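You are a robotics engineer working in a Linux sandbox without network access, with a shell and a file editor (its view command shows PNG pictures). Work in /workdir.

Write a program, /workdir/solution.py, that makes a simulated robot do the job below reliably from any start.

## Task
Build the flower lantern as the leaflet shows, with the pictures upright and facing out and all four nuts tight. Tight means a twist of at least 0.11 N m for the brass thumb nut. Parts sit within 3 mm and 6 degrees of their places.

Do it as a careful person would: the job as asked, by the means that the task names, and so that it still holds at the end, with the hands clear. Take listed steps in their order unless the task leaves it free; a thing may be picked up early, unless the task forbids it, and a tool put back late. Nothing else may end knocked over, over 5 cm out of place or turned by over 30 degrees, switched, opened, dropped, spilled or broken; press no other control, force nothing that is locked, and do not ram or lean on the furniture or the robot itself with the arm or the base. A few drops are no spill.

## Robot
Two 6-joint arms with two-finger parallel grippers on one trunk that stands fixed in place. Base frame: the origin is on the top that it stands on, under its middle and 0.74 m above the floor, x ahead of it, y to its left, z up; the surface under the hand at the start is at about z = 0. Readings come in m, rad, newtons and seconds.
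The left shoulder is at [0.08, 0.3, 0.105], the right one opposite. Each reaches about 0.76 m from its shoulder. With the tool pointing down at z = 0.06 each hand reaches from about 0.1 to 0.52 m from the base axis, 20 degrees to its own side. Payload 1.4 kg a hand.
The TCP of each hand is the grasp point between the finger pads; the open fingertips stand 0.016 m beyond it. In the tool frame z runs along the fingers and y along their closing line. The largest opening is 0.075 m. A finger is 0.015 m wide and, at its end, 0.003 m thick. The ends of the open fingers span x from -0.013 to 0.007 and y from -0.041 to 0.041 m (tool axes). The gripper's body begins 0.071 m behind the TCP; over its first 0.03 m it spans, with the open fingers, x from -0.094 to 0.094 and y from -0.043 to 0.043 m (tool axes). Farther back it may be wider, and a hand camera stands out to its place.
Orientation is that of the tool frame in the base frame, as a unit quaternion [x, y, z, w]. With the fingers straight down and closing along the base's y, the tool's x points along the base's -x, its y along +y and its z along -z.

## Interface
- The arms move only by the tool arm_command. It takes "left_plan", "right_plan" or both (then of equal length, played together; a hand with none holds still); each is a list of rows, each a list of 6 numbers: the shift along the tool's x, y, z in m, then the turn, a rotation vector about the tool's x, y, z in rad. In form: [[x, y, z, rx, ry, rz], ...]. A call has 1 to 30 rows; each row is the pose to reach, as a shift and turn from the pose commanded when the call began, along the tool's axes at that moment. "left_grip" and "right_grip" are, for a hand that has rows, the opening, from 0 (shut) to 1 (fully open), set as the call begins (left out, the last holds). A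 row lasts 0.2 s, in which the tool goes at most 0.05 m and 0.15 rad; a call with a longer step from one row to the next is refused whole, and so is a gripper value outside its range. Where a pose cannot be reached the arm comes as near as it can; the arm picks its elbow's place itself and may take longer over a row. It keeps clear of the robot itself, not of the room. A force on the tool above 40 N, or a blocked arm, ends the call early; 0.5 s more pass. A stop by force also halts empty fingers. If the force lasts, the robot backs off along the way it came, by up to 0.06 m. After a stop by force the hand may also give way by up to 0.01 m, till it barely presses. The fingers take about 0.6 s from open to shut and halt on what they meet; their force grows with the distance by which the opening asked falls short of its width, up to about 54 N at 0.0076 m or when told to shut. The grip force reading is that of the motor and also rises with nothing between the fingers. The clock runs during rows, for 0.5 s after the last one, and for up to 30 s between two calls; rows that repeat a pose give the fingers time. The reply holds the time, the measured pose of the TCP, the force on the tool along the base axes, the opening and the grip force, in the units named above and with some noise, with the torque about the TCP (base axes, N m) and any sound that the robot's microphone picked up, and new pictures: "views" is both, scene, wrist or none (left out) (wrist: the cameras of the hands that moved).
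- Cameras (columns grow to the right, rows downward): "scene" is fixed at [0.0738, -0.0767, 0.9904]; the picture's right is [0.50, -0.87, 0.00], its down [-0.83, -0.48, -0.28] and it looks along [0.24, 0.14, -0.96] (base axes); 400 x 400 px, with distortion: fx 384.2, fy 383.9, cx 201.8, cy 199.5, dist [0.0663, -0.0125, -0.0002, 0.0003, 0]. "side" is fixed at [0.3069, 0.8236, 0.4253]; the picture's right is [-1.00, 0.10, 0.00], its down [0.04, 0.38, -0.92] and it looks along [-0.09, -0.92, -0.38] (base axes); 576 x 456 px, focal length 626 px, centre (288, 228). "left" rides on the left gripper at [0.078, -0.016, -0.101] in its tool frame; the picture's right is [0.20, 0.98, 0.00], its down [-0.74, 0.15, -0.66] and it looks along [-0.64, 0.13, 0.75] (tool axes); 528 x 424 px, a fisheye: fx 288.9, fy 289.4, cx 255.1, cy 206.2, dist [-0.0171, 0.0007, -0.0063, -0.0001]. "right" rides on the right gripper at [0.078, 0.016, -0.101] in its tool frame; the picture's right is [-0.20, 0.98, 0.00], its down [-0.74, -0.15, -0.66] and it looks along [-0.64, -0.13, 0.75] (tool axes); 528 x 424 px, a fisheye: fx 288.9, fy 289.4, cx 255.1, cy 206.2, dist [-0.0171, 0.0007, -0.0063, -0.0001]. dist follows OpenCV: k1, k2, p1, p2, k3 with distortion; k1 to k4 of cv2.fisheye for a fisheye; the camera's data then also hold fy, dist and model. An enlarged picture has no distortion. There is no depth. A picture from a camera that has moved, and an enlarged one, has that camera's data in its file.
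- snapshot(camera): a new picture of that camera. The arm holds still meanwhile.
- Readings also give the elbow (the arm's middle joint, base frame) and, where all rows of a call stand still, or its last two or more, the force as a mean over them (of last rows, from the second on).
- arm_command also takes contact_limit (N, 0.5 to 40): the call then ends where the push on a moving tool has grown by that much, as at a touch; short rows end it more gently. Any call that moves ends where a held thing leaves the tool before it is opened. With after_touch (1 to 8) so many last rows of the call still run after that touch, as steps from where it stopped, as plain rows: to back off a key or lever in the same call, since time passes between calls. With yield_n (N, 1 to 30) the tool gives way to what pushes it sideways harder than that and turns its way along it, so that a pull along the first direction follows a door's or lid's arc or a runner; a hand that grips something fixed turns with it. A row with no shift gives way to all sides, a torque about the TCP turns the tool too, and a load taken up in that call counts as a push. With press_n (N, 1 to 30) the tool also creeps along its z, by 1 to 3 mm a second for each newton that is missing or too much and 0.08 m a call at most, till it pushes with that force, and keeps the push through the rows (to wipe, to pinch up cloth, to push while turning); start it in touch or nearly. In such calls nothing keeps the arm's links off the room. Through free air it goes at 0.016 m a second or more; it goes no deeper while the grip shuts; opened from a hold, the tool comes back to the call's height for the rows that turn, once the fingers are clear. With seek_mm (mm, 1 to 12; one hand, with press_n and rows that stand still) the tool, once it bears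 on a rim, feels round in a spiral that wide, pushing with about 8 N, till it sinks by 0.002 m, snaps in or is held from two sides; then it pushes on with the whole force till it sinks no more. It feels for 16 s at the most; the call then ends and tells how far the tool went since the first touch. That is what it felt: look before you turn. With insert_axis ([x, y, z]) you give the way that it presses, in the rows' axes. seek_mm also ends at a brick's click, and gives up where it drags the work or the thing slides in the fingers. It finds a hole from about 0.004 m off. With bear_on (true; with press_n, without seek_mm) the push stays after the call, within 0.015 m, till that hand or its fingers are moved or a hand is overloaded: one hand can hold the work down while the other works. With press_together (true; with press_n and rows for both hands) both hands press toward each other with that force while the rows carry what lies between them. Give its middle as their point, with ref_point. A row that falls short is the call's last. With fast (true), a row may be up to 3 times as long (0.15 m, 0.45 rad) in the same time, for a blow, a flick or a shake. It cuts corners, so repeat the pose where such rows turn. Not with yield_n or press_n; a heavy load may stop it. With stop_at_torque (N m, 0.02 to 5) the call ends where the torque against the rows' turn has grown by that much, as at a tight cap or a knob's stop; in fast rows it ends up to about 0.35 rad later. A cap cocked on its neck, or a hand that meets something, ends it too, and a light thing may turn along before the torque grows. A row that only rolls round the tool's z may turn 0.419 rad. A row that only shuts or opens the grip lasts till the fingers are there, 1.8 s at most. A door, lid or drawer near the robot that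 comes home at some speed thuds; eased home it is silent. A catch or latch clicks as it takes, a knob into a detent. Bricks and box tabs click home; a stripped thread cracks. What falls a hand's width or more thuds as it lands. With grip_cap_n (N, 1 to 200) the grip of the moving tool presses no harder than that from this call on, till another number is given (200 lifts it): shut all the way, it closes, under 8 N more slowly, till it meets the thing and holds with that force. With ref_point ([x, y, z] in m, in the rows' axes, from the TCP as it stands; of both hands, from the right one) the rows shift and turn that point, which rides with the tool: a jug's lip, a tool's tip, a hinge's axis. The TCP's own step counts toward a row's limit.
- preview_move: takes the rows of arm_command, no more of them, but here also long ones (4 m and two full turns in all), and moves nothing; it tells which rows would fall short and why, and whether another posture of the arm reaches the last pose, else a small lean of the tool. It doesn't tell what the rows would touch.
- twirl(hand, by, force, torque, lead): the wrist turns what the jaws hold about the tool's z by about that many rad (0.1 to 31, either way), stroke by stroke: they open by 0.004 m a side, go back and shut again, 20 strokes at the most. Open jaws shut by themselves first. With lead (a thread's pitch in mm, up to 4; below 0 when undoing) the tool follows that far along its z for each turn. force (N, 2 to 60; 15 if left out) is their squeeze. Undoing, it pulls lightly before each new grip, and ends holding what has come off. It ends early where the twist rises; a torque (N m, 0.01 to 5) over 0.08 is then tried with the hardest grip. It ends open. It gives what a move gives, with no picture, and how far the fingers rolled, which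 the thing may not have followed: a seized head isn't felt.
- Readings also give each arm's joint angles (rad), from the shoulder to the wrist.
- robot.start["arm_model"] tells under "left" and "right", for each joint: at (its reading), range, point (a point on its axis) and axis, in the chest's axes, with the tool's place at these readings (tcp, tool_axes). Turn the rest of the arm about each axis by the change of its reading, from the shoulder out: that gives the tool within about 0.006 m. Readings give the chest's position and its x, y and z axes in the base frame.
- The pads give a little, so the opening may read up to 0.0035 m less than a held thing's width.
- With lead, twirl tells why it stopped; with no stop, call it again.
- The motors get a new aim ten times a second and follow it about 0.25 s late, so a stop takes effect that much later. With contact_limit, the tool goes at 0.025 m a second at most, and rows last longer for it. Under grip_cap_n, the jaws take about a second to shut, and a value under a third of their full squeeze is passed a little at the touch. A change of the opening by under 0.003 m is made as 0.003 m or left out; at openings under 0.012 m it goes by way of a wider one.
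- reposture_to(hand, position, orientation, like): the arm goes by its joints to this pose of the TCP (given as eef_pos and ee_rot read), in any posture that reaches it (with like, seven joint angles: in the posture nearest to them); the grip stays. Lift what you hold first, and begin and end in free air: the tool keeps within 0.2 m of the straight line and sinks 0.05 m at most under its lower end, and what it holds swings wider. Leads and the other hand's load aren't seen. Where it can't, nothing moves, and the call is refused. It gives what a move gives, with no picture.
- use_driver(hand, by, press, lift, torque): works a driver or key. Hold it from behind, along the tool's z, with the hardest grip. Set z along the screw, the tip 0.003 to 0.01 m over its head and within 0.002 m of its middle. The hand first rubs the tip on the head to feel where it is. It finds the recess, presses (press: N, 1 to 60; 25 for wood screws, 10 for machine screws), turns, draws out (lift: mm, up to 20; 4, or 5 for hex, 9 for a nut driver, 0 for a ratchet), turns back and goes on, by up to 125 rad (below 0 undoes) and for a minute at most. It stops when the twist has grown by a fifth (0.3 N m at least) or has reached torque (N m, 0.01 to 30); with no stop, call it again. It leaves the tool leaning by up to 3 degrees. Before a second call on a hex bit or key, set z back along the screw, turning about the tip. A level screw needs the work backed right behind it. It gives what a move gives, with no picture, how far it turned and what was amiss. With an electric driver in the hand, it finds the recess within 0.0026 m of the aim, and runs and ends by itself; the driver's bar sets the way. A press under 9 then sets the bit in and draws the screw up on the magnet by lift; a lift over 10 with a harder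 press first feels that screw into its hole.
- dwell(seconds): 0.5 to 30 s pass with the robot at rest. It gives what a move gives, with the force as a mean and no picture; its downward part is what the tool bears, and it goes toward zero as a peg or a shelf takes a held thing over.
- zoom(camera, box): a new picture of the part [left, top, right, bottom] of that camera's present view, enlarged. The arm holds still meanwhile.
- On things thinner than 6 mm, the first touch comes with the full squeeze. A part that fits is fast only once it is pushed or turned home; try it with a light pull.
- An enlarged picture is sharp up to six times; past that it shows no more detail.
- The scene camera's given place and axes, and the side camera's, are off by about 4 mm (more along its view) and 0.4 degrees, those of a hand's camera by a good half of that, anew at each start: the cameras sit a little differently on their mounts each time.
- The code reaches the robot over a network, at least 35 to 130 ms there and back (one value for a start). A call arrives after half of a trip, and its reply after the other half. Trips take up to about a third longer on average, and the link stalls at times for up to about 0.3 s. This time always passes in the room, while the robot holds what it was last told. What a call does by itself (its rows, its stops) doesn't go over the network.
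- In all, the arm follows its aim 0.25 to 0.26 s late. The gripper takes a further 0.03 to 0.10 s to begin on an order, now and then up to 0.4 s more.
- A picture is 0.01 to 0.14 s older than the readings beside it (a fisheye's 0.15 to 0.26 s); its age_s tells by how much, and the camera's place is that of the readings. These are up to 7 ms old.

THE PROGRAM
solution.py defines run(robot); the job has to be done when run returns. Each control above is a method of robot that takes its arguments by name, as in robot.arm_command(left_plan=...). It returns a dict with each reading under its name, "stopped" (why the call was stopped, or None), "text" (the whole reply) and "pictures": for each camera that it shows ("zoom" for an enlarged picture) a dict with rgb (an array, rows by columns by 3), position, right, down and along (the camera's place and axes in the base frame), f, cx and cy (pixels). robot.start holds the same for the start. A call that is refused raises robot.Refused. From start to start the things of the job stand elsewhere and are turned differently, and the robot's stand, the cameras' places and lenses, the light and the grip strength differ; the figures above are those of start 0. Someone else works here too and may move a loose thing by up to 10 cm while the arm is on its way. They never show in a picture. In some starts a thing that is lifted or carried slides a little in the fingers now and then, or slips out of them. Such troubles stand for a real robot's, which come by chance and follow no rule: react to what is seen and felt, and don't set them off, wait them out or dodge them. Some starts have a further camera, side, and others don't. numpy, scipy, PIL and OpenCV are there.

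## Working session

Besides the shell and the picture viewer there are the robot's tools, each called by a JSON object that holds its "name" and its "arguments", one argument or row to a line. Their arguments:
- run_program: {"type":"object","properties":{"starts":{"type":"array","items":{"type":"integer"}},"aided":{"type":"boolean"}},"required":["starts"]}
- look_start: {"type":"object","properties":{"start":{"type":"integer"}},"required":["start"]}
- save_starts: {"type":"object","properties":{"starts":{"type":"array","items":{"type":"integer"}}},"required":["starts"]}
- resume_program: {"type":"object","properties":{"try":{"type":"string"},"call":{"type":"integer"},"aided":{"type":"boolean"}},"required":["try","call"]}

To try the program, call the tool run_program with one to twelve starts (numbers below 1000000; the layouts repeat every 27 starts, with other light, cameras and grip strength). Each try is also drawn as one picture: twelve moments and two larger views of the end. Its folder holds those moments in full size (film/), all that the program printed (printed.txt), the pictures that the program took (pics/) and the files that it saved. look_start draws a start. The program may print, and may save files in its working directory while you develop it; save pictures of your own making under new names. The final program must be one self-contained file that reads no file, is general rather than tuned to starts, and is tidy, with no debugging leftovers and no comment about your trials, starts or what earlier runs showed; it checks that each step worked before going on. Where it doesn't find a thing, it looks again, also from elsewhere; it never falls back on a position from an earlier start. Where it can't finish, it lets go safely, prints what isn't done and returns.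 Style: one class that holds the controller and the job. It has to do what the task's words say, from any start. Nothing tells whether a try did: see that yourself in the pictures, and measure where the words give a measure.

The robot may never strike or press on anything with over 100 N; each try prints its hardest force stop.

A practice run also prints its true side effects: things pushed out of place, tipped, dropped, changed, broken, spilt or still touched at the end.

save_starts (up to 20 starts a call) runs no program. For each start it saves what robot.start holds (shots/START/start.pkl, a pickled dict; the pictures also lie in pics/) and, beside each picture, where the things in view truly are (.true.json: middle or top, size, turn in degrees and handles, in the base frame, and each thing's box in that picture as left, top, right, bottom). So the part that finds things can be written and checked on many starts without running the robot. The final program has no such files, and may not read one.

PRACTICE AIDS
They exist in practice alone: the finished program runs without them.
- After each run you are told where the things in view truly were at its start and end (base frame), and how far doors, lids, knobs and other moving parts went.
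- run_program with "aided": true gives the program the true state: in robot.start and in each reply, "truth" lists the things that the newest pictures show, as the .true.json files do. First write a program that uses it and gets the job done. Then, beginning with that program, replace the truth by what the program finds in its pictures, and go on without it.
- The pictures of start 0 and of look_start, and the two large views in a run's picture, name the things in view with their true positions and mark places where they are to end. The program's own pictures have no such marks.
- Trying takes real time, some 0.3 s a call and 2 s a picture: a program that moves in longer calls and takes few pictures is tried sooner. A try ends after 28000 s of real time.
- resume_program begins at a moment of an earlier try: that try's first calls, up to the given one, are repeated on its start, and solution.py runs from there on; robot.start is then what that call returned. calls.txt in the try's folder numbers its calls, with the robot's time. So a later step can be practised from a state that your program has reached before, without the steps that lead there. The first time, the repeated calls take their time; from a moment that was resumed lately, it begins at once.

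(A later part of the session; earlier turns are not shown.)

```bash
cd /workdir/dev; cat p2_see.py; cat p3_look.py
```

```text
    # ------------------------------------------------------------------ cameras

    @staticmethod
    def make_view(camera, picture):
        u, _, vt = np.linalg.svd(np.array([picture["right"], picture["down"], picture["along"]], float).T)
        read = pose(picture["position"], u @ vt)
        rgb = cv2.GaussianBlur(np.asarray(picture["rgb"], np.float32), (0, 0), 0.8)
        return Record(camera=camera, rgb=rgb, read=read, pose=read, model=picture.get("model"),
                      dist=picture.get("dist"), f=np.array([picture["f"], picture.get("fy", picture["f"])]),
                      c=np.array([picture["cx"], picture["cy"]]) - 0.5, size=np.array(rgb.shape[1::-1]),
                      fields={}, blockers=[])

    @staticmethod
    def project(view, points):
        p = (np.asarray(points, float) - view.pose[:3, 3]) @ view.pose[:3, :3]
        if view.model == "fisheye":
            angle = np.arctan2(np.linalg.norm(p[..., :2], axis=-1), p[..., 2])[..., None]
            return unit(p[..., :2]) * angle * (1 + view.dist[0] * angle ** 2) * view.f + view.c
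        flat = p[..., :2] / np.maximum(p[..., 2:], 1e-4)
        if view.model:
            flat = flat * (1 + view.dist[0] * np.minimum((flat ** 2).sum(-1, keepdims=True), 1))
        return flat * view.f + view.c

    @staticmethod
    def rays(view, pixels):
        """The directions, in the camera's axes, of pixels of an enlarged picture."""
        flat = (np.asarray(pixels, float) - view.c) / view.f
        return unit(np.concatenate([flat, np.ones_like(flat[..., :1])], -1))

    def on_level(self, view, pixels, z):
        rays = self.rays(view, pixels) @ view.pose[:3, :3].T
        return view.pose[:3, 3] + rays * (z - view.pose[2, 3]) / np.minimum(rays[..., 2:], -1e-3)

    @staticmethod
    def sample(image, pixels):
        pixels = np.asarray(pixels, np.float32)
        return cv2.remap(image, pixels if pixels.ndim == 3 else pixels[None], None, cv2.INTER_LINEAR,
                         borderMode=cv2.BORDER_REPLICATE)

    @staticmethod
    def is_green(rgb):
        r, g, b = np.moveaxis(rgb + 4, -1, 0)
        return (g > 1.2 * r) & (g > 1.02 * b) & (b > 0.85 * r)

    # ------------------------------------------------------------------ a camera's place, from the mat's grid

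    def grid_points(self, view):
        """Rays to points on the grid's lines, and for each the mat's axis that its line crosses."""
        green = self.is_green(cv2.GaussianBlur(view.rgb, (0, 0), 1.0))
        green = cv2.erode(green.astype(np.uint8), np.ones((5, 5), np.uint8), borderValue=0)
        rows, columns = np.nonzero(green[::6, ::6])
        pixels, axes = [np.zeros((0, 2))], [np.zeros(0, int)]
        seen = place(inverse(self.mat), self.on_level(view, np.c_[columns, rows] * 6, MAT_TOP))[:, :2]
        seen = seen[(abs(seen) < MAT_HALF + 0.03).all(1)]
        if len(seen) > 30 and np.ptp(seen, axis=0).min() > 0.01:
            grey, step = np.log(view.rgb.sum(-1) + 20), 0.4 * MM
            for axis in (0, 1):
                def pixel(a, b):
                    return self.project(view, self.mat[:3, 3] + a[..., None] * self.mat[:3, axis]
                                        + b[..., None] * self.mat[:3, 1 - axis]).astype(np.float32)
                across = np.arange(seen[:, axis].min(), seen[:, axis].max(), step)
                along = np.arange(seen[:, 1 - axis].min(), seen[:, 1 - axis].max(), MM)
                flat = pixel(*np.meshgrid(across, along))
                free = cv2.erode(cv2.remap(green, flat, None, cv2.INTER_NEAREST), np.ones((7, 11), np.uint8),
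                                 borderValue=0)[::4] > 0
                level = cv2.blur(self.sample(grey, flat), (1, 7))[::4]
                level = ndimage.gaussian_filter1d(level, 1.3, axis=1)
                left, right = level - np.roll(level, 4, 1), level - np.roll(level, -4, 1)
                ridge = left + right
                i, j = np.nonzero((free & (np.minimum(left, right) > 0.012)
                                   & (ridge == cv2.dilate(ridge, np.ones((1, 41), np.uint8))))[:, 1:-1])
                a, b, c = ridge[i, j], ridge[i, j + 1], ridge[i, j + 2]
                pixels.append(pixel(across[j + 1] + 0.5 * step * (a - c) / np.minimum(a - 2 * b + c, -1e-6), along[::4][i]))
                axes.append(np.full(len(i), axis))
        return self.rays(view, np.concatenate(pixels)), np.concatenate(axes)

    def grid_misfit(self, camera, rays, axes):
        """How far each grid point lies from its line, the change of that with the camera's pose, and its range."""
        directions, across = rays @ camera[:3, :3].T, self.mat[:3, :3].T[axes]
        reach = directions * (camera[2, 3] - MAT_TOP) / np.maximum(-directions[:, 2:], 1e-3)
        coordinate = ((camera[:3, 3] + reach - self.mat[:3, 3]) * across).sum(1) + axes * PITCH / 2
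        index = np.floor(coordinate / PITCH)
        odd = np.where(axes == 0, np.isin(index, ODD_LINES[0]), np.isin(index, ODD_LINES[1]))
        slope = across - np.outer((directions * across).sum(1) / np.minimum(directions[:, 2], -1e-3), Z)
        return (coordinate - (index + 0.5) * PITCH + (odd - 0.5) * 0.48 * MM, np.c_[slope, np.cross(reach, slope)],
                np.linalg.norm(reach, axis=1) * np.linalg.norm(slope, axis=1))

    def fit_grid(self, view, prior):
        """The camera's pose that puts the grid points on the lines, with its information matrix; or None."""
        rays, axes = self.grid_points(view)
        if min(np.sum(axes == 0), np.sum(axes == 1)) < 8 or len(axes) < 40:
            return None
        some = self.rng.permutation(len(axes))[:240]
        count = int(np.clip(2e7 * np.trace(prior[3:, 3:]) - 200, 1, 12000))
        steps = self.rng.normal(size=(count, 6)) @ np.linalg.cholesky(prior).T
        steps[0] = 0
        turned = Rotation.from_rotvec(steps[:, 3:]).as_matrix().transpose(0, 2, 1)
        directions = (rays[some] @ view.pose[:3, :3].T @ turned @ self.mat[:3, :3]).astype(np.float32)
        phase = (directions[:, np.arange(len(some)), axes[some]] / np.maximum(-directions[..., 2], 0.05)
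                 * (view.pose[2, 3] + steps[:, 2:3] - MAT_TOP).astype(np.float32) * np.float32(2 * np.pi / PITCH))
        member = np.eye(2)[axes[some]]
        order = np.argsort(-np.hypot(np.cos(phase) @ member, np.sin(phase) @ member).sum(1))
        best, hold = None, np.linalg.inv(prior) / 25
        for step in steps[order[:4]]:
            camera = nudge(view.pose, step)
            wave = np.exp(2j * np.pi * self.grid_misfit(camera, rays, axes)[0] / PITCH) @ np.eye(2)[axes]
            camera[:3, 3] -= self.mat[:3, :2] @ np.angle(wave) * PITCH / (2 * np.pi)
            for width in np.array([3, 2, 1.5, 1, 0.7, 0.5, 0.4, 0.3, 0.3]) * MM:
                misfit, slope, distance = self.grid_misfit(camera, rays, axes)
                noise = np.hypot(0.25 * distance / view.f[0], 0.05 * MM)
                weight = (1 + (misfit / np.maximum(width, 2 * noise)) ** 2) ** -2 / noise ** 2
                information = slope.T @ (slope * weight[:, None])
                camera = nudge(camera, -np.linalg.solve(information + hold, slope.T @ (weight * misfit)))
            share = np.mean(abs(misfit) < np.minimum(3 * noise, 1.2 * MM))
            if share > 0.6 and (best is None or share > best.share):
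                best = Record(pose=camera, information=information / 4, share=share)
        if best:
            lines = np.round((best.pose[:3, 3] - view.pose[:3, 3]) @ self.mat[:3, :2] / PITCH)
            best.pose[:3, 3] -= self.mat[:3, :2] @ lines * PITCH
        return best

    # ------------------------------------------------------------------ a part's place, from its edges

    @staticmethod
    def hidden(eye, points, blockers):
        """Which points lie behind or in one of the blockers: each a pose, the planes of a solid and a margin."""
        covered = np.zeros(len(points), bool)
        for at, planes, margin in blockers:
            normals = planes[:, :3] @ at[:3, :3].T
            start = normals @ (eye - at[:3, 3]) + planes[:, 3] - margin
            rate = (points - eye) @ normals.T + 1e-12
            cut = -start / rate
            enter, leave = np.where(rate < 0, cut, 0).max(1), np.where(rate > 0, cut, 9).min(1)
            covered |= (enter < leave) & (leave > 0) & (enter < 1 - 2.5 * MM / np.linalg.norm(points - eye, axis=1))
        return covered

    def outline(self, view, edges, at, blockers=None):
        """A shape's edge samples in a view: which show, their pixels, normals and motion with the pose."""
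        eye, axes = view.pose[:3, 3], at[:3, :3].T
        points, along, face_a, face_b = place(at, edges[:, :3]), *(edges[:, i:i + 3] @ axes for i in (3, 6, 9))
        sight = eye - points
        sees_a, sees_b = [(unit(sight) * face).sum(1) for face in (face_a, face_b)]
        is_barrel, outward = ~edges[:, 6:9].any(1), unit(np.cross(along, sight))
        sign = np.where(is_barrel, edges[:, 11], np.sign((outward * (face_a + face_b)).sum(1)))
        bulge = np.where((~is_barrel & (np.minimum(sees_a, sees_b) > 0))[:, None], unit(face_a + face_b), outward * sign[:, None])
        points = points + edges[:, 12:] * (bulge - (face_a + face_b) * ~is_barrel[:, None])
        pixels = self.project(view, points)
        local = (points - eye) @ view.pose[:3, :3]
        depth = np.maximum(local[:, 2], 1e-3)
        shift = (view.pose[:3, :2].T - (local[:, :2] / depth[:, None])[..., None] * view.pose[:3, 2]) * (view.f[0] / depth)[:, None, None]
        tangent = (shift @ along[..., None])[..., 0]
        scale = view.f[0] / depth
        shows = ((is_barrel | (np.maximum(sees_a, sees_b) > 0.1)) & (depth > 0.02) & (np.linalg.norm(tangent, axis=1) > 0.25 * scale)
                 & (pixels > 3).all(1) & (pixels < view.size - 4).all(1))
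        if blockers and shows.any():
            shows[shows] = ~self.hidden(eye, points[shows], blockers)
        return Record(shows=shows, points=points, pixels=pixels, normals=unit(tangent[:, ::-1] * [1, -1]), scale=scale,
                      motion=np.concatenate([shift, np.cross((points - at[:3, 3])[:, None], shift)], -1))

    @staticmethod
    def edge_field(view, blur):
        """Thin edges as vectors of twice their direction, blurred so that a clear edge still peaks at about 1."""
        if 0 not in view.fields:
            dx, dy = [cv2.Sobel(view.rgb, cv2.CV_32F, i, 1 - i) / 8 for i in (1, 0)]
            tensor = cv2.GaussianBlur(np.dstack([(dx * dx - dy * dy).sum(-1), (2 * dx * dy).sum(-1)]), (0, 0), 0.8)
            size = np.sqrt(np.hypot(tensor[..., 0], tensor[..., 1])) + 1e-6
            angle = 0.5 * np.arctan2(tensor[..., 1], tensor[..., 0])
            here = np.dstack(np.meshgrid(*[np.arange(n, dtype=np.float32) for n in view.size]))
            across = np.dstack([np.cos(angle), np.sin(angle)])
            crest = np.all([size >= cv2.remap(size, here + s * across, None, cv2.INTER_LINEAR) for s in (1, -1)], axis=0)
            view.grain = float(np.median(size))
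            floor = 3.5 * view.grain + 0.008 * view.rgb.sum(-1)
            view.fields[0] = tensor * (crest / (size ** 2 + floor ** 2))[..., None]
        if blur not in view.fields:
            field = cv2.GaussianBlur(view.fields[0], (0, 0), blur) * 2.5 * blur
            view.fields[blur] = field / np.maximum(np.hypot(field[..., :1], field[..., 1:]), 1)
        return view.fields[blur]

    def search(self, views, edges, at, prior, blockers):
        """The pose within the prior whose edges meet the most edges in the pictures, by annealed sampling."""
        root, seen = np.linalg.cholesky(prior), []
        for view, blocking in zip(views, blockers):
            trace = self.outline(view, edges, at, blocking)
            some = self.rng.permutation(np.flatnonzero(trace.shows))[:220]
            if len(some) > 5:
                (nx, ny), motion = trace.normals[some].T, trace.motion[some] @ root
                seen.append((view, trace.pixels[some], motion, np.c_[nx * nx - ny * ny, 2 * nx * ny].astype(np.float32),
                             np.sqrt((motion ** 2).sum((1, 2)).mean())))
        if not seen:
            return at
        kept, width, widest = np.zeros((1, 6)), 1.3, max(entry[4] for entry in seen)
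        while True:
            count = 1500 if len(kept) == 1 else 500
            draws = np.r_[kept, kept[self.rng.integers(len(kept), size=count)] + width * self.rng.normal(size=(count, 6))]
            score = 0
            for view, pixels, motion, double, extent in seen:
                field = self.edge_field(view, min((1.2, 2.0, 3.5, 6.0), key=lambda b: abs(b - 0.25 * width * extent)))
                moved = pixels + (draws @ motion.reshape(-1, 6).T).reshape(len(draws), -1, 2)
                score = score + np.maximum((self.sample(field, moved) * double).sum(-1), 0).sum(1)
            score = score / sum(len(entry[1]) for entry in seen) - 0.004 * (draws ** 2).sum(1)
            kept, width = draws[np.argsort(-score)[:25]], width * 0.55
            if width * widest < 1.0:
                return nudge(at, root @ kept[0])

    def match(self, view, trace, reach):
        """For the samples that show: the offset in pixels to the nearest clear edge, and how clear it is."""
        self.edge_field(view, 0)
        pixels, normals = trace.pixels[trace.shows], trace.normals[trace.shows]
        offsets = np.arange(-reach - 2, reach + 2.1, 0.5)
        track = pixels[:, None] + offsets[:, None] * normals[:, None]
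        rows = [self.sample(view.rgb, track + s * normals[:, None, ::-1] * [1, -1]) for s in (-1.5, 0, 1.5)]
        profile = sum(rows) / 3
        across = np.linalg.norm(profile[:, 3:] - profile[:, :-3], axis=-1) / 1.5
        along = np.linalg.norm(rows[0] - rows[2], axis=-1)[:, 2:-1] / 3
        floor = 2.5 * view.grain + 0.005 * profile.sum(-1)[:, 2:-1]
        clear = (across ** 2 / (across ** 2 + floor ** 2) * (across > 1.5 * along))[:, 1:-1]
        a, b, c = across[:, :-2], across[:, 1:-1], across[:, 2:]
        where = offsets[2:-3] + 0.25 + 0.25 * (a - c) / np.minimum(a - 2 * b + c, -1e-6)
        peak = (b >= a) & (b > c) & (b > 0.25 * b.max(1, keepdims=True))
        pick = np.arange(len(b)), np.argmax(peak * clear * np.exp(-0.5 * np.minimum((where / reach) ** 2, 50)), axis=1)
        return np.clip(where[pick], -20, 20), (peak * clear)[pick]

    def fit_edges(self, views, edges, at, prior, blockers, coarse=True):
        """Fits a shape's pose to the pictures: the pose, its covariance and the share of its edges that were met."""
        mean, hold = at, np.linalg.inv(prior)
        if coarse:
            at = self.search(views, edges, at, prior, blockers)
        showing = [self.outline(view, edges, at, blocking).shows for view, blocking in zip(views, blockers)]
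        for reach in (4.0, 3.0, 2.5, 2.0, 2.0, 2.0):
            information, pull, met = hold.copy(), hold @ gap(at, mean), [np.zeros(0)]
            for view, shows in zip(views, showing):
                trace = self.outline(view, edges, at)
                trace.shows &= shows
                if trace.shows.any():
                    offset, clear = self.match(view, trace, reach)
                    noise = np.hypot(0.35, 0.08 * MM * trace.scale[trace.shows])
                    weight = clear ** 2 / (1 + (offset / (0.75 * reach * noise)) ** 2) ** 2 / (2 * noise) ** 2
                    slope = (trace.normals[trace.shows, None] @ trace.motion[trace.shows])[:, 0]
                    information += slope.T @ (slope * weight[:, None])
                    pull += slope.T @ (weight * offset)
                    met.append((clear > 0.4) & (abs(offset) < 0.4 + 1.6 * noise))
            at = nudge(at, np.linalg.solve(information, pull))
        met = np.concatenate(met)
        return Record(pose=at, cov=np.linalg.inv(information), count=len(met), share=met.sum() / max(len(met), 12))

    # ------------------------------------------------------------------ looking

    def zoom(self, lens, points):
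        """An enlarged picture that shows some points, as far as the camera sees them; or None."""
        pixels = self.project(lens, points)
        low, high = np.clip(pixels.min(0) - 4, 0, lens.size), np.clip(pixels.max(0) + 4, 0, lens.size)
        if (high - low).min() < 6:
            return None
        side = np.clip((high - low).max(), lens.size.max() / 6, 330)
        corner = np.clip((low + high - side) / 2, 0.5, lens.size - side - 0.5)
        reply = self.robot.zoom(camera=lens.camera, box=[*corner.tolist(), *(corner + side).tolist()])
        return self.make_view(lens.camera, reply["pictures"]["zoom"])

    def look(self, arm, *subjects):
        """Pictures from a hand's camera: a wide one that places it on the grid, and one of each set of points."""
        time.sleep(0.25)
        lens = arm.lens
        lens.pose = self.eye(arm)
        spots = place(self.mat, MAT_SPOTS)
        pixels = self.project(lens, spots)
        spots = spots[((pixels > [60, 0]) & (pixels < lens.size - [60, 100])).all(1)]
        spots = spots[~self.hidden(lens.pose[:3, 3], spots, self.blockers(arm))]
        spots = spots[np.argsort(np.linalg.norm(spots - lens.pose[:3, 3], axis=1))[:120]]
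        wide = self.zoom(lens, spots) if len(spots) > 5 else None
        views = [view for view in [wide] + [self.zoom(lens, points) for points in subjects] if view]
        if not views:
            return []
        arm.looks += 1
        arm.mount = nudge(arm.mount, gap(arm.mount, inverse(arm.read) @ views[0].read) / arm.looks)
        self.set_reading(arm, views[0].read @ inverse(arm.mount))
        if wide:
            wide.pose, prior = self.eye(arm), self.eye_cov(arm) + spread(0.1 * MM, 0.03 * DEG)
            fit = self.fit_grid(wide, prior)
            if fit and not arm.anchored:
                fit = self.anchor(arm, wide, fit)
            if fit:
                miss = gap(wide.pose, fit.pose)
                if miss @ inverse(prior + inverse(fit.information + np.eye(6))) @ miss > 25:
                    arm.cov[PLAY, PLAY] += np.eye(6) * (0.3 * DEG) ** 2
                self.learn(arm, fit.pose, fit.information)
        for view in views:
            view.pose = self.eye(arm)
        return views

    def anchor(self, arm, view, fit):
        """Settles which lines of the grid a camera sees, by the edges of the mat and of the things on it."""
        shapes = [(MAT_EDGES, self.mat)] + [(thing.shape.edges, thing.pose) for thing in self.things]
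        guess, scores = view.pose, []
        for cells in itertools.product(range(-2, 3), repeat=2):
            view.pose, met = pose(self.mat[:3, :2] @ cells * PITCH) @ fit.pose, 0
            for edges, at in shapes:
                trace = self.outline(view, edges, at)
                if trace.shows.any():
                    nx, ny = trace.normals[trace.shows].T
                    field = self.sample(self.edge_field(view, 2.0), trace.pixels[trace.shows])[0]
                    met += np.sum(np.maximum((field * np.c_[nx * nx - ny * ny, 2 * nx * ny]).sum(1), 0) - 0.1)
            scores.append((met, view.pose))
        (second, _), (best, fit.pose) = sorted(scores, key=lambda score: score[0])[-2:]
        view.pose, arm.anchored = guess, best > 1.15 * second + 10
        return fit if arm.anchored else None

    def blockers(self, arm, skip=()):
        """The solids that may hide something from a camera: the things, and a hand's own fingers."""
        tool = self.tool(arm) if arm else None
        solids = [(tool @ arm.in_hand if arm and thing is arm.held else thing.pose, planes, 0.5 * MM)
                  for thing in self.things if not any(thing is other for other in skip) for planes in thing.shape.solids]
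        if arm:
            solids += [(tool, planes, 1.5 * MM) for planes in gripper_shape(arm.side, round(arm.opening / MM)).solids[:5]]
        return solids

    def fit(self, thing, views, at, prior, edges=None, coarse=True):
        """Fits a thing's edges in the pictures, starting from a pose."""
        own = [(at, planes, -0.8 * MM) for planes in thing.shape.solids]
        blockers = [self.blockers(self.arms.get(view.camera), [thing]) + own for view in views]
        return self.fit_edges(views, thing.shape.edges if edges is None else edges, at, prior, blockers, coarse)

    def vantages(self, arm, points):
        """Poses, in no order, from which a hand's camera looks at one of some points."""
        count, radial = 400, points - FOOT * [1, arm.side, 1]
        pick = self.rng.integers(len(points), size=count)
        tools = leaning([0, 0, 0], np.arctan2(radial[pick, 1], radial[pick, 0]) + self.rng.uniform(-1.1, 1.1, count),
                        self.rng.uniform(0.0, 0.6, count)) @ spin(0, self.rng.uniform(-0.25, 0.25, count))
        tools[:, :3, 3] = points[pick] - np.einsum("nij,nj->ni", tools[:, :3, :3], arm.mount[:3, 3] + np.outer(
            self.rng.uniform(0.17, 0.36, count), unit(np.array([-0.33, 0, 0.94]))))
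        cloud = self.obstacles()
        return [tool for tool in tools[self.slack(self.aim(arm, tools)) > 0.07]
                if self.hand_clearance(arm, tool[None], cloud, FULL_OPENING) > 0.025]

    def calibrate(self, arm):
        """Learns an arm's errors from views of the mat out of postures that differ widely."""
        spots = place(self.mat, MAT_SPOTS[(abs(MAT_SPOTS[:, :2]) < MAT_HALF - 0.05).all(1)])
        spots = spots[np.argsort(np.linalg.norm(spots - FOOT * [1, arm.side, 1], axis=1))[:130]]
        tools = np.array([tool for tool in self.vantages(arm, spots) if tool[2, 3] > 0.19])
        angles, done = self.aim(arm, tools), []
        for attempt in range(12):
            if done:
                index = np.argmax(np.linalg.norm((angles[:, None] - done) * [2, 1, 1, 2, 2, 1], axis=2).min(1))
            else:
                index = np.argsort(np.linalg.norm(angles - np.median(angles, 0), axis=1))[attempt]
            self.travel(arm, tools[index], FULL_OPENING)
            self.look(arm)
            if arm.anchored:
                done.append(angles[index])
            if len(done) == 7:
                return
        raise Trouble(f"the {arm.name} camera cannot be placed on the mat's grid")

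    def rise(self):
        """Lifts both hands straight out of whatever they start among."""
        for arm in self.arms.values():
            at = self.tool(arm)
            lifted = pose(Z * max(0.0, min(0.03, 0.145 - at[2, 3]))) @ at
            high = leaning([*at[:2, 3], 0.23], np.arctan2(-at[1, 0], -at[0, 0]), 27 * DEG)
            self.follow(arm, np.clip(self.aim(arm, np.r_[line(at, lifted, 0.03), line(lifted, high, 0.03)]), Q_MIN, Q_MAX),
                        hold=0, width=FULL_OPENING)
```

```bash
cd /workdir/dev; cat p4_plan.py; cat p7_top.py
```

```text
    # ------------------------------------------------------------------ planning

    def loose(self, kind):
        return [thing for thing in self.things if thing.kind == kind and thing.state == "loose"]

    def placed(self, kind=None):
        return [thing for thing in self.things if thing.state == "placed" and kind in (None, thing.kind)]

    def free_seats(self, kind):
        """Where the missing parts of a kind belong, in the frame of the lantern's base."""
        top = POCKET_FLOOR + POST_H
        first = dict(candle=pose(Z * RECESS_FLOOR), post=pose([SPAN / 2, SPAN / 2, POCKET_FLOOR]),
                     panel=pose([0, -SPAN / 2, PLATE]), frame=pose(Z * top),
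                     nut=pose([SPAN / 2, SPAN / 2, top + FRAME_T]), roof=pose(Z * (top + FRAME_T - LIP_H)))[kind]
        return np.array([seat for seat in spin(2, np.arange(COUNTS[kind]) * np.pi / 2) @ first
                         if all(np.linalg.norm((seat - part.seat)[:3, 3]) > 0.01 for part in self.placed(kind))])

    def free_spots(self, thing):
        """Some places for setting a thing down: the roomiest on the mat, and the one where it is."""
        spots = place(self.mat, MAT_SPOTS[(abs(MAT_SPOTS[:, :2]) < MAT_HALF - 0.025).all(1)])
        room = np.minimum(KDTree(self.obstacles([thing])[:, :2]).query(spots[:, :2])[0], 0.07)
        picks = [np.r_[thing.pose[:2, 3], self.floor(thing.pose[:3, 3])]]
        for spot in spots[np.argsort(0.05 * spots[:, 0] - room)][:np.sum(room > 0.03)]:
            if len(picks) < 20 and np.linalg.norm(spot - picks, axis=1).min() > 0.035:
                picks.append(spot)
        return np.array([pose(spot) for spot in picks])

    @staticmethod
    def above(arm, tools, height, lean=2.0):
        """Poses over some others, the fingertips straight up, the hand leaning outward as the wrist needs it."""
        tips = tools[..., :3, 3] + tools[..., :3, 2] * FINGER_END
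        outward = unit((tips - FOOT * [1, arm.side, 1]) * [1, 1, 0])
        leans = Rotation.from_rotvec(np.cross(outward, Z).reshape(-1, 3) * lean * height).as_matrix()
        raised = tools.copy()
        raised[..., :3, :3] = leans.reshape(*tips.shape, 3) @ tools[..., :3, :3]
        raised[..., :3, 3] = tips + Z * height - raised[..., :3, 2] * FINGER_END
        return raised

    def reachable(self, arm, tools):
        """The first of some poses that an arm reaches with ease, or else the one that it reaches best."""
        return tools[np.argmax(np.minimum(self.slack(self.aim(arm, np.array(tools))), 0.02))]

    def strain(self, arm, tools, rise=0.0, drop=0.0):
        """A cost for coming down to poses, empty or with a part: low where the joints are well within their ranges."""
        q = self.aim(arm, np.array([tools, self.above(arm, pose(Z * drop) @ tools, rise)]))
        slack = self.slack(q).min(0)
        return np.where(slack > 0.025, 0.06 / (abs(slack) + 0.02) + 0.25 * abs(q[0, ..., 5]) + 0.4 * (not arm.anchored), np.inf)

    def crowding(self, arm, tool, top, cloud, width):
        """A cost for how near an open hand comes to things between two poses."""
        room = self.hand_clearance(arm, np.r_[[tool], line(tool, top, 0.012)], cloud, width)
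        return max(0.0, 0.006 / room - 0.75) if room > 0.002 else np.inf

    def plan(self, thing, starts, ends, drop, grasps, costs, start_costs=0.0, end_costs=0.0):
        """The best way to bring a thing from one of some like poses to one of some others; or None."""
        how, options = HANDLING[thing.kind], []
        for arm in self.arms.values():
            take = self.strain(arm, starts @ grasps[:, None], how.rise) + start_costs
            give = self.strain(arm, ends @ grasps[:, None], drop=drop) + end_costs
            total = costs[:, None, None] + take[:, :, None] + give[:, None]
            options += [(total[g, s, e], arm.name, g, s, e) for g, s, e in np.argwhere(np.isfinite(total))]
        cloud, best = self.obstacles([thing]), None

        @functools.lru_cache(maxsize=None)
        def crowding(name, g, index, giving):
            arm, tool = self.arms[name], (ends if giving else starts)[index] @ grasps[g]
            if giving:
                return self.crowding(arm, tool, pose(Z * drop) @ tool, cloud, how.width + ROOM)
            return self.crowding(arm, tool, self.above(arm, tool, how.rise), cloud, how.gape)

        for cost, name, g, s, e in sorted(options):
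            if best and cost >= best.cost:
                break
            for index, giving in ((s, False), (e, True)):
                cost += crowding(name, g, index, giving) if np.isfinite(cost) else 0
            if cost < (best.cost if best else np.inf):
                best = Record(cost=cost, thing=thing, arm=self.arms[name], grasp=grasps[g], start=starts[s], end=ends[e])
        return best

    def plan_upright(self, thing, goals, drop):
        """The best way to bring a thing that stands upright to one of some poses; or None."""
        how = HANDLING[thing.kind]
        ends = (goals[:, None] @ how.turns).reshape(-1, 4, 4)
        starts = (level(thing.pose) if thing.kind == "panel" else thing.pose) @ how.turns
        plan = self.plan(thing, starts, ends, drop, how.grasps, how.costs)
        if thing.kind == "nut" and (not plan or plan.cost > 3.5):
            askew = [pose(Z * (NUT_MIDDLE + MM), X * angle * DEG) @ pose(-Z * NUT_MIDDLE) for angle in (0, 7, -7, 14, -14)]
            plan = self.plan(thing, np.concatenate([starts @ tilt for tilt in askew]), ends, drop, how.grasps, how.costs,
                             np.repeat([0, 0.7, 0.7, 1.6, 1.6], len(starts)))
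        return plan

    def plan_seating(self, thing):
        return self.plan_upright(thing, self.base.pose @ self.free_seats(thing.kind), HANDLING[thing.kind].drop)

    def plan_tipping(self, nut):
        """The best way to tip a nut a quarter turn toward upright, or else to lay it where that can be done; or None.

        The hand leans one way as it takes the nut and the other way as it lets go; the nut falls the last degrees.
        """
        def grasps(tilt, leans):
            return inverse(resting("nut", tilt)) @ np.array([
                grasp((0.0025 * (lean < -20), 0), heading * DEG, lean * DEG, 0.002) for heading, lean in leans])

        how, cloud = HANDLING["nut"], self.obstacles([nut])
        tipping, plain = [(0, -32), (180, 47)], list(itertools.product((0, 180), range(-20, 35, 10)))
        tilt = np.pi if tilt_of(nut.pose) > 135 * DEG else np.pi / 2
        floor = pose([*place(nut.pose, Z * NUT_MIDDLE)[:2], self.floor(nut.pose[:3, 3])])
        headings = how.turns if tilt == np.pi else spin(2, [np.arctan2(nut.pose[1, 2], nut.pose[0, 2])])
        starts, spots = floor @ headings @ resting("nut", tilt), (self.free_spots(nut)[:, None] @ how.turns).reshape(-1, 4, 4)
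        next_time = np.full(len(spots), np.inf)
        for arm, held in itertools.product(self.arms.values(), grasps(np.pi / 2, tipping)):
            tools = spots @ resting("nut", np.pi / 2) @ held
            costs = self.strain(arm, tools, how.rise)
            for i in np.flatnonzero(costs < np.minimum(next_time, 2)):
                if self.clearance([(gripper_shape(arm.side, 40), tools[i:i + 1])], cloud, floor=False) > 0.012:
                    next_time[i] = costs[i]
        return (self.plan(nut, starts, pose(Z * 0.002) @ spots @ resting("nut", tilt - 79 * DEG), 0.03, grasps(tilt, tipping),
                          np.zeros(2), end_costs=next_time if tilt == np.pi else 0.0)
                or self.plan(nut, starts, spots @ resting("nut", tilt), 0.03, grasps(tilt, plain), np.zeros(len(plain)),
                             end_costs=next_time))

    def plan_steering(self, part):
        """How best to move the lantern, by a part of it, so that it suits the next part; or None.

        For a panel it is turned till its empty sides can be reached; from any other part it is drawn away.
        """
        middle, turning = self.base.pose[:3, 3], part.kind == "panel"
        shifts = np.array(list(itertools.product(*[np.arange(-12, 13) * 0.005] * 2, [0])))
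        cloud = place(inverse(self.base.pose), self.obstacles([self.base, *self.placed()]))[:, :2]
        room = KDTree(cloud).query(shifts[:, :2], p=2 if turning else np.inf)[0] - BASE * (0.71 if turning else 0.5)
        centres = place(level(self.base.pose), shifts)
        room = np.minimum(room, (MAT_HALF - 0.07 - abs(place(inverse(self.mat), centres)[:, :2])).min(1))
        others = np.array([thing.pose[:3, 3] for thing in (self.loose("nut") if turning else []) + [part]])
        apart = np.minimum(np.linalg.norm(centres[:, None] - others, axis=2), 0.15).min(1)
        centre = centres[np.argmax(np.minimum(room, 0.008) + 0.3 * apart - 0.04 * np.linalg.norm(shifts, axis=1) - 0.03 * centres[:, 0])]
        half = 20 * turning
        bases = pose(centre) @ spin(2, np.arange(-half, half + 1) * 10 * DEG) @ pose(-middle) @ self.base.pose
        costs = 0.02 * abs(np.arange(-half, half + 1))
        if turning:
            how = HANDLING["panel"]
            tools = bases[:, None, None] @ self.free_seats("panel")[:, None] @ how.grasps
            seating = np.min([(self.strain(arm, tools, drop=how.drop) + self.strain(arm, level(part.pose) @ how.grasps, how.rise)
                               + how.costs).min(2) for arm in self.arms.values()], axis=0)
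            costs = costs + np.minimum(seating, seating.min() + 4).sum(1)
        best = None
        for handle, arm in itertools.product(self.placed("frame") or self.placed("panel") or self.placed("post"), self.arms.values()):
            how, cloud = HANDLING[handle.kind], self.obstacles([handle])
            grasps = (how.turns[:, None] @ how.grasps).reshape(-1, 4, 4)
            strain = self.strain(arm, bases[:, None] @ handle.on_base @ grasps, how.rise)
            strain[half] = np.maximum(strain[half], self.strain(arm, handle.pose @ grasps, how.rise))
            worst = np.r_[np.maximum.accumulate(strain[half::-1])[:0:-1], np.maximum.accumulate(strain[half:])]
            total = costs[:, None] + 0.4 * (worst + np.tile(how.costs, len(how.turns))) + 1.5 * (not arm.anchored)
            for g in np.argsort(total.min(0)):
                end, tool = np.argmin(total[:, g]), handle.pose @ grasps[g]
                if total[end, g] >= (best.cost if best else np.inf):
                    break
                cost = total[end, g] + self.crowding(arm, tool, self.above(arm, tool, how.rise), cloud, how.gape)
                if cost < (best.cost if best else np.inf):
                    best = Record(cost=cost, thing=handle, arm=arm, grasp=grasps[g], start=handle.pose,
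                                  bases=bases[np.linspace(half, end, abs(end - half) + 1).round().astype(int)])
        return best

    def plan_stroke(self, arm, axis):
        """The longest clockwise turn of the tool round a nut on its rod that the arm can make, as a row of poses."""
        radial, best = axis - FOOT * [1, arm.side, 1], []
        headings = np.arctan2(radial[1], radial[0]) + np.arange(120, -121, -5) * DEG
        for lean in range(0, 34, 3):
            tools = pose(axis) @ spin(2, headings) @ grasp((0, 0), 0, lean * DEG, 0.0045)
            runs, count = ndimage.label(self.slack(self.aim(arm, tools)) > 0.035)
            best = max([best] + [tools[runs == run + 1] for run in range(count)], key=len)
        return best

    # ------------------------------------------------------------------ the job

    def fasten(self, nut):
        """Screws a nut tight, with the hand that is at work if it has room for that."""
        axis = (self.base.pose @ nut.seat)[:3, 3] + Z * NUT_START
        arm = max(self.arms.values(), key=lambda arm: min(len(self.plan_stroke(arm, axis)), 22) + 0.5 * (arm is self.working))
        self.call_up(arm)
        if np.linalg.norm(self.tool(arm)[:3, 3] - axis) > 0.04:
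            tools = self.plan_stroke(arm, axis)
            self.travel(arm, self.above(arm, tools[len(tools) // 2], 0.02), HANDLING["nut"].gape)
        self.screw(arm, nut)

    def advance(self, kind):
        """Takes the next step toward having all parts of a kind in the lantern."""
        for nut in self.placed("nut"):
            if nut.twist < TWIST_ENOUGH:
                return self.fasten(nut)
        for part in sorted(self.loose(kind), key=lambda thing: thing.pose[0, 3]):
            if kind == "nut" and tilt_of(part.pose) > 30 * DEG:
                plan = self.plan_tipping(part)
                if plan:
                    return self.set_aside(plan)
                continue
            plan = self.plan_seating(part)
            if not self.steered and (not plan or plan.cost > dict(panel=2.9 if self.placed("panel") else 9, nut=4.3).get(kind, 9)):
                steering = self.plan_steering(part)
                if steering:
                    self.steered = True
                    return self.steer(steering)
            if plan:
                self.steered = False
                return self.install(plan)
        raise Trouble(f"no {kind} can be brought to its place")

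    def done(self, kind):
        return sum(kind != "nut" or part.twist >= TWIST_ENOUGH for part in self.placed(kind)) == COUNTS[kind]
```

```bash
cd /workdir/dev; cat p5_job.py
```

```text
    # ------------------------------------------------------------------ keeping track of things

    def move_lantern(self, at):
        self.base.pose = at
        for part in self.placed():
            part.pose = at @ part.on_base

    def refit(self, arm, thing, views, doubt, at=None):
        """Locates a thing anew, within some doubt of where it was. Returns whether it was seen there."""
        at = thing.pose if at is None else at
        fit = self.fit(thing, views, at, doubt + carried(self.eye_cov(arm), (at - self.eye(arm))[:3, 3]))
        if fit.share >= SEEN:
            thing.pose = fit.pose
            if thing.state == "placed":
                thing.on_base = inverse(self.base.pose) @ fit.pose
        return fit.share >= SEEN

    def refit_lantern(self, arm, views, shift=0.001):
        """Locates the lantern anew by its base and, once that is on, its frame. Returns whether it was seen."""
        seen = False
        for part in self.placed("frame") + [self.base]:
            on_base = inverse(self.base.pose) @ part.pose
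            standing = pose([*self.base.pose[:2, 3], MAT_TOP], Z * yaw_of(self.base.pose)) @ on_base
            for doubt in [0.4 * MM] if seen else [shift, shift + 0.004]:
                if self.refit(arm, part, views, flat(doubt, doubt / 0.06), standing):
                    part.on_base, seen = on_base, True
                    self.move_lantern(part.pose @ inverse(on_base))
                    break
        return seen

    def view_lantern(self, arm, *subjects, shift=0.001):
        """Looks at the lantern and at some points, and locates it. Returns the pictures."""
        views = self.look(arm, *subjects or [place(self.base.pose, prism(square(BASE), 0, ROD_TOP))])
        if not self.refit_lantern(arm, views, shift):
            raise Trouble("the lantern is not where it was")
        return views

    def holds(self, arm):
        return arm.held is not None and arm.opening > HANDLING[arm.held.kind].width * 0.8 - MM

    def held_pose(self, arm):
        return self.tool(arm) @ arm.in_hand

    def refit_held(self, arm, views):
        """Measures how the held thing lies in the fingers, where it may have slid."""
        if not self.holds(arm):
            raise Trouble(f"the {arm.held.kind} has left the fingers")
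        tool, best = self.tool(arm), None
        for slide in (1, 7):
            doubt = carried(spread(np.array([slide, 1, slide]) * 0.6 * MM, np.array([0.4, 0.7 * slide, 0.4]) * DEG, tool),
                            self.held_pose(arm)[:3, 3] - place(tool, Z * 0.005))
            fit = self.fit(arm.held, views, self.held_pose(arm), doubt)
            best = fit if best is None or fit.share > best.share + 0.05 else best
            if best.share > 0.68:
                break
        if best.share < 0.3:
            raise Trouble(f"the {arm.held.kind} is not seen in the fingers")
        arm.in_hand = inverse(tool) @ best.pose

    # ------------------------------------------------------------------ taking and letting go

    def park(self, arm):
        """Takes a hand out of the way of the other one and of the scene camera."""
        if abs(arm.q - PARKED).max() > 0.1:
            self.travel(arm, self.tool(arm, PARKED))

    def call_up(self, arm):
        """Makes an arm the one that works."""
        self.park(next(other for other in self.arms.values() if other is not arm))
        self.working = arm
        if not arm.anchored:
            self.calibrate(arm)

    def take(self, plan):
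        """Comes down on a thing, located once more from close by, and grips it."""
        arm, thing, how = plan.arm, plan.thing, HANDLING[plan.thing.kind]
        self.call_up(arm)
        in_stand = thing.kind == "panel" and thing.state == "loose"
        top = self.above(arm, plan.start @ plan.grasp, how.rise)
        lookouts = [pose(-back * in_stand * thing.pose[:3, 1]) @ top for back in (0.04, 0.03, 0.02, 0.01, 0.0)]
        self.travel(arm, self.reachable(arm, lookouts), how.gape)
        offset, corners = inverse(thing.pose) @ plan.start, place(thing.pose, thing.shape.corners)
        if thing.state == "placed":
            self.view_lantern(arm)
        elif not self.relocate(arm, thing, self.look(arm, corners)):
            raise Trouble(f"the {thing.kind} is not where it was")
        start = level(thing.pose) if in_stand else thing.pose @ offset
        target = start @ plan.grasp
        self.settle(arm, self.above(arm, target, how.rise), np.array([2, 2, 4]) * MM)
        self.glide(arm, target, stride=0.01, hold=0)
        self.settle(arm, target, np.array([0.8, 0.8, 1.2]) * MM, tries=5)
        at = inverse(self.tool(arm)) @ start
        self.grip(arm, 0, how.force, rows=4)
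        arm.held, arm.in_hand = thing, centred(at, plan.grasp)
        if not self.holds(arm):
            raise Trouble(f"the {thing.kind} was missed")

    def withdraw(self, arm, height):
        """Raises the fingertips straight up."""
        tops = [self.above(arm, self.tool(arm), height, lean) for lean in (2, 3, 1, 4, 0, 6, -2)]
        self.glide(arm, self.reachable(arm, tops))

    def lift(self, arm):
        """Lifts what a hand has taken clear of where it stood."""
        arm.held.state = "held"
        self.withdraw(arm, 0.025)
        if not self.holds(arm):
            raise Trouble(f"the {arm.held.kind} has left the fingers")

    def release(self, arm, rise=True):
        """Opens the fingers and rises from what they held."""
        how, arm.held = HANDLING[arm.held.kind], None
        self.grip(arm, how.width + ROOM)
        if rise:
            self.withdraw(arm, how.rise)

    def relocate(self, arm, thing, views):
        """Locates a loose thing from close by. Returns whether it was seen."""
        doubt = flat(0.004, 3 * DEG)
        if thing.kind == "panel":
            doubt = spread([0.003, 0.003, 0.3 * MM], np.array([2, 0.2, 2]) * DEG, thing.pose)
        elif thing.kind == "roof":
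            doubt = spread([0.004, 0.004, 0.001], np.array([2, 2, 3]) * DEG)
        elif thing.kind in ("nut", "candle"):
            doubt = flat(0.004, 0.1 * DEG if abs(thing.pose[2, 2]) > 0.7 else 8 * DEG)
        return self.refit(arm, thing, views, doubt)

    def set_aside(self, plan):
        """Takes a loose thing and sets it down as planned."""
        arm, thing = plan.arm, plan.thing
        self.take(plan)
        self.lift(arm)
        self.travel(arm, pose(Z * 0.03) @ plan.end @ inverse(arm.in_hand))
        self.refit_held(arm, self.look(arm, place(self.held_pose(arm), thing.shape.corners)))
        self.lower(arm, plan.end, 0, stride=0.008)
        self.settle(arm, plan.end @ inverse(arm.in_hand), np.array([3, 3, 1]) * MM, tries=3)
        thing.pose, thing.state = self.held_pose(arm), "loose"
        self.release(arm)
        if thing.kind == "nut":
            middle = place(thing.pose, Z * NUT_MIDDLE)
            floor = pose([*middle[:2], self.floor(middle)], Z * np.arctan2(-thing.pose[0, 1], thing.pose[1, 1]))
            thing.pose = floor @ resting("nut", np.round(tilt_of(thing.pose) / (np.pi / 2)) * np.pi / 2)

    def steer(self, plan):
        """Slides the lantern over the mat, holding it by one of its parts."""
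        arm, handle = plan.arm, plan.thing
        self.take(plan)
        self.glide(arm, *(plan.bases @ handle.on_base @ inverse(arm.in_hand)), stride=0.008)
        self.move_lantern(level(self.held_pose(arm) @ inverse(handle.on_base)))
        self.release(arm)
        self.view_lantern(arm, shift=0.003)

    # ------------------------------------------------------------------ fitting parts into the lantern

    def sight(self, arm, seat):
        """Measures the held part and its seat in the same pictures. Returns the seat's pose."""
        part = arm.held
        corners = place(self.held_pose(arm), part.shape.corners)
        views = self.view_lantern(arm, np.r_[corners, corners - Z * 0.025])
        self.refit_held(arm, views)
        goal = self.base.pose @ seat
        if part.kind == "panel":
            posts = sorted(self.placed("post"), key=lambda post: np.linalg.norm(post.pose[:3, 3] - goal[:3, 3]))[:2]
            ends = []
            for post in posts:
                self.refit(arm, post, views, flat(0.4 * MM, DEG), self.base.pose @ post.seat)
                inward = max((X, Y, -X, -Y), key=lambda axis: (post.pose[:3, :3] @ axis) @ (goal - post.pose)[:3, 3])
                ends.append(place(post.pose, inward * (CORE + POST) / 4 + Z * POST_H))
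            along = (ends[1] - ends[0]) * np.sign((ends[1] - ends[0]) @ goal[:3, 0])
            goal = pose([*np.mean(ends, 0)[:2], goal[2, 3]], Z * np.arctan2(along[1], along[0]))
        return goal

    def lower(self, arm, goal, height, **options):
        """Moves the held part to a height over a goal."""
        self.glide(arm, pose(Z * height) @ goal @ inverse(arm.in_hand), **options)

    def enter(self, arm, way, points, within):
        """Lines some points of the held part up at the first pose of a way, and follows it. Returns how far they lag."""
        way, points = way @ inverse(arm.in_hand), place(arm.in_hand, points)
        self.settle(arm, way[0], np.array(within) * MM, points, way[0] @ arm.in_hand)
        self.glide(arm, *way[1:], stride=0.003, lead=0.8)
        return (place(self.tool(arm), points) - place(way[-1], points))[:, 2].max()

    def pass_gate(self, arm, goal, gate):
        """Lowers the held part into a mouth that lies at some height over its goal. Returns whether it went in."""
        kind, how = arm.held.kind, HANDLING[arm.held.kind]
        if kind != "panel":
            points = prism(square(SPAN), 0, 0)[::2] if kind == "frame" else [0 * Z]
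            way, within = np.array([pose(Z * (gate + 0.0025)), pose(Z * (gate - 0.0055))]) @ goal, 0.5 * how.play / MM
            return self.enter(arm, way, points, (within, within, 1.5)) < 0.003 + 0.1 * how.rest
        side = np.sign(arm.in_hand[0, 0])
        corner = X * side * PANEL / 2

        def tilted(*stops):
            return np.array([goal @ pose(corner + X * side * out * MM + Z * (gate - depth * MM), Y * side * tilt * DEG)
                             @ pose(-corner) for tilt, out, depth in stops])

        return (self.enter(arm, tilted((6, -1.5, -2.5), (6, -1.5, 5.5)), [corner], (1, 0.25, 1.5)) < 0.003 and
                self.enter(arm, tilted((6, -0.5, 5.5), (6, 2, 6), (2, 2, 7), (0, 1, 8)), [-corner], (2, 0.3, 1.5)) < 0.003)

    def sink(self, arm, goal, *heights):
        """Lets the held part down by stages to some heights over its goal. Returns whether it followed."""
        for height in heights:
            self.lower(arm, goal, height, stride=0.008)
            if self.stopped or (self.held_pose(arm) - goal)[2, 3] > max(height, 0) + 0.004:
                return False
        return True

    def insert(self, arm, seat):
        """Carries the held part over its seat and down into it, looking before each mouth and at the end."""
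        part, how = arm.held, HANDLING[arm.held.kind]
        self.travel(arm, pose(Z * how.drop) @ self.base.pose @ seat @ inverse(arm.in_hand))
        for _ in range(12):
            goal = self.sight(arm, seat)
            off = place(self.held_pose(arm), part.shape.corners) - place(goal, part.shape.corners)
            height = off[:, 2].max()
            if height < how.rest + 0.002 and np.linalg.norm(off[:, :2].mean(0)) < 0.003:
                return
            gates = [gate for gate in how.gates if gate < height + 0.0025]
            if not gates:
                self.lower(arm, goal, how.rest - 0.004)
            elif not (self.pass_gate(arm, goal, gates[0]) and (gates[0] < 0.01 or self.sink(
                    arm, goal, *[gates[0] - 0.018] * (gates[0] > 0.03), gates[1] + 0.005 if gates[1:] else -0.001))):
                self.lower(arm, goal, gates[0] + 0.007, stride=0.005)
        raise Trouble(f"the {part.kind} does not go into its place")

    def install(self, plan):
        """Takes a part, puts it in its seat, lets go and checks that it is there."""
        arm, part, how = plan.arm, plan.thing, HANDLING[plan.thing.kind]
        seat = inverse(self.base.pose) @ plan.end
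        self.take(plan)
        self.lift(arm)
        self.insert(arm, seat)
        part.state, part.seat, part.on_base = "placed", seat, pose(Z * how.rest) @ seat
        self.move_lantern(self.base.pose)
        self.release(arm, rise=part.kind != "nut")
        views = self.view_lantern(arm, place(part.pose, part.shape.corners))
        if not self.refit(arm, part, views, spread(0.7 * MM, DEG)):
            raise Trouble(f"the {part.kind} is not seen in its place")

    # ------------------------------------------------------------------ the nuts

    def swing(self, arm, tools, width):
        """Sets the fingers and then swings the tool briskly through some poses."""
        q = self.aim(arm, tools)
        q += arm.bias + STICTION * np.tanh(np.diff(np.r_[[arm.q], q], axis=0) / 0.01)
        corners = np.r_[[self.joints(arm, arm.command)], np.clip(q, Q_MIN, Q_MAX)]
        self.follow(arm, corners, stride=0.14, hold=0, width=width, fast=True, grip_cap_n=200)

    def tighten(self, arm, tools, press):
        """Turns a seated nut with the hardest grip, pressing the lantern onto the mat. Returns the greatest twist."""
        self.grip(arm, 0, rows=3)
        inward = unit((self.base.pose - tools[0])[:3, 3] * [1, 1, 0])
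        start, axis, twists = self.tool(arm), pose(place(tools[0], [-0.001, 0, 0.011])), [0.0]
        for angle in np.arange(0, 50, 5) * DEG:
            q = self.aim(arm, axis @ spin(2, -angle) @ inverse(axis) @ start)
            slope = np.array([gap(self.forward(arm, q), self.forward(arm, q + step)) for step in 1e-5 * np.eye(6)]) / 1e-5
            q += slope[:, :3] @ (press * (0.1 * inward - Z)) / STIFFNESS
            self.follow(arm, [np.clip(q, Q_MIN, Q_MAX)], hold=0)
            twists.append(abs((q - arm.q)[5]) * STIFFNESS[5])
            if twists[-1] > TWIST_AIM or (max(twists) > 0.1 and twists[-1] < max(twists[:-1]) - 0.01):
                break
        self.follow(arm, [arm.q])
        self.grip(arm, 2 * NUT + 0.009)
        return max(twists)

    def screw(self, arm, nut):
        """Runs a nut down its rod, stroke by stroke, and tightens it."""
        wide, tries, turned = 2 * NUT + 0.009, 0, 0.0
        while turned < 3 * NUT_START / THREAD_PITCH * 2 * np.pi and tries < 4:
            views = self.view_lantern(arm, place(nut.pose, nut.shape.corners), shift=0.0015)
            rod = self.base.pose @ nut.seat
            guess = pose(Z * np.clip((nut.pose - rod)[2, 3], 0, NUT_START)) @ rod
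            if not self.refit(arm, nut, views, spread([0.2 * MM, 0.2 * MM, MM], 0.1 * DEG), guess):
                raise Trouble("a nut is not seen on its rod")
            height = max((nut.pose - rod)[2, 3], 0.0)
            tools = self.plan_stroke(arm, rod[:3, 3] + Z * height)
            if len(tools) < 14:
                raise Trouble("a nut cannot be turned where it is")
            angle = (len(tools) - 1) * 5 * DEG
            pitch = THREAD_PITCH * angle / (2 * np.pi)
            rows = tools[np.linspace(0, len(tools) - 1, int(angle / 0.39) + 2).round().astype(int)]
            if np.linalg.norm((self.tool(arm) - tools[0])[:3, 3]) > 0.03:
                self.travel(arm, pose(Z * 0.005) @ tools[len(tools) // 2], wide)
            self.glide(arm, *rows[:np.argmin([np.linalg.norm(gap(self.tool(arm), row)) for row in rows]) + 1][::-1], width=wide)
            strokes = min(int(np.ceil(height / pitch + 0.3)), int(0.0019 / pitch)) if height > 0.25 * MM or not tries else 0
            for stroke in range(1, strokes + 1):
                rows = pose(-Z * pitch * (stroke * pitch < height)) @ rows
                self.swing(arm, rows[1:], 2 * NUT - 0.0037)
                self.swing(arm, rows[-2::-1], wide)
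            turned += strokes * angle
            nut.on_base = pose(Z * max(height - strokes * pitch, 0)) @ nut.seat
            self.move_lantern(self.base.pose)
            if height < 0.4 * MM:
                tries += 1
                self.settle(arm, rows[1], np.array([0.7, 0.7, 1.5]) * MM, tries=4)
                nut.twist = self.tighten(arm, rows[1:], 10 + 2 * tries)
                if nut.twist > TWIST_ENOUGH:
                    self.withdraw(arm, 0.03)
                    return
        raise Trouble("a nut does not become tight")
```

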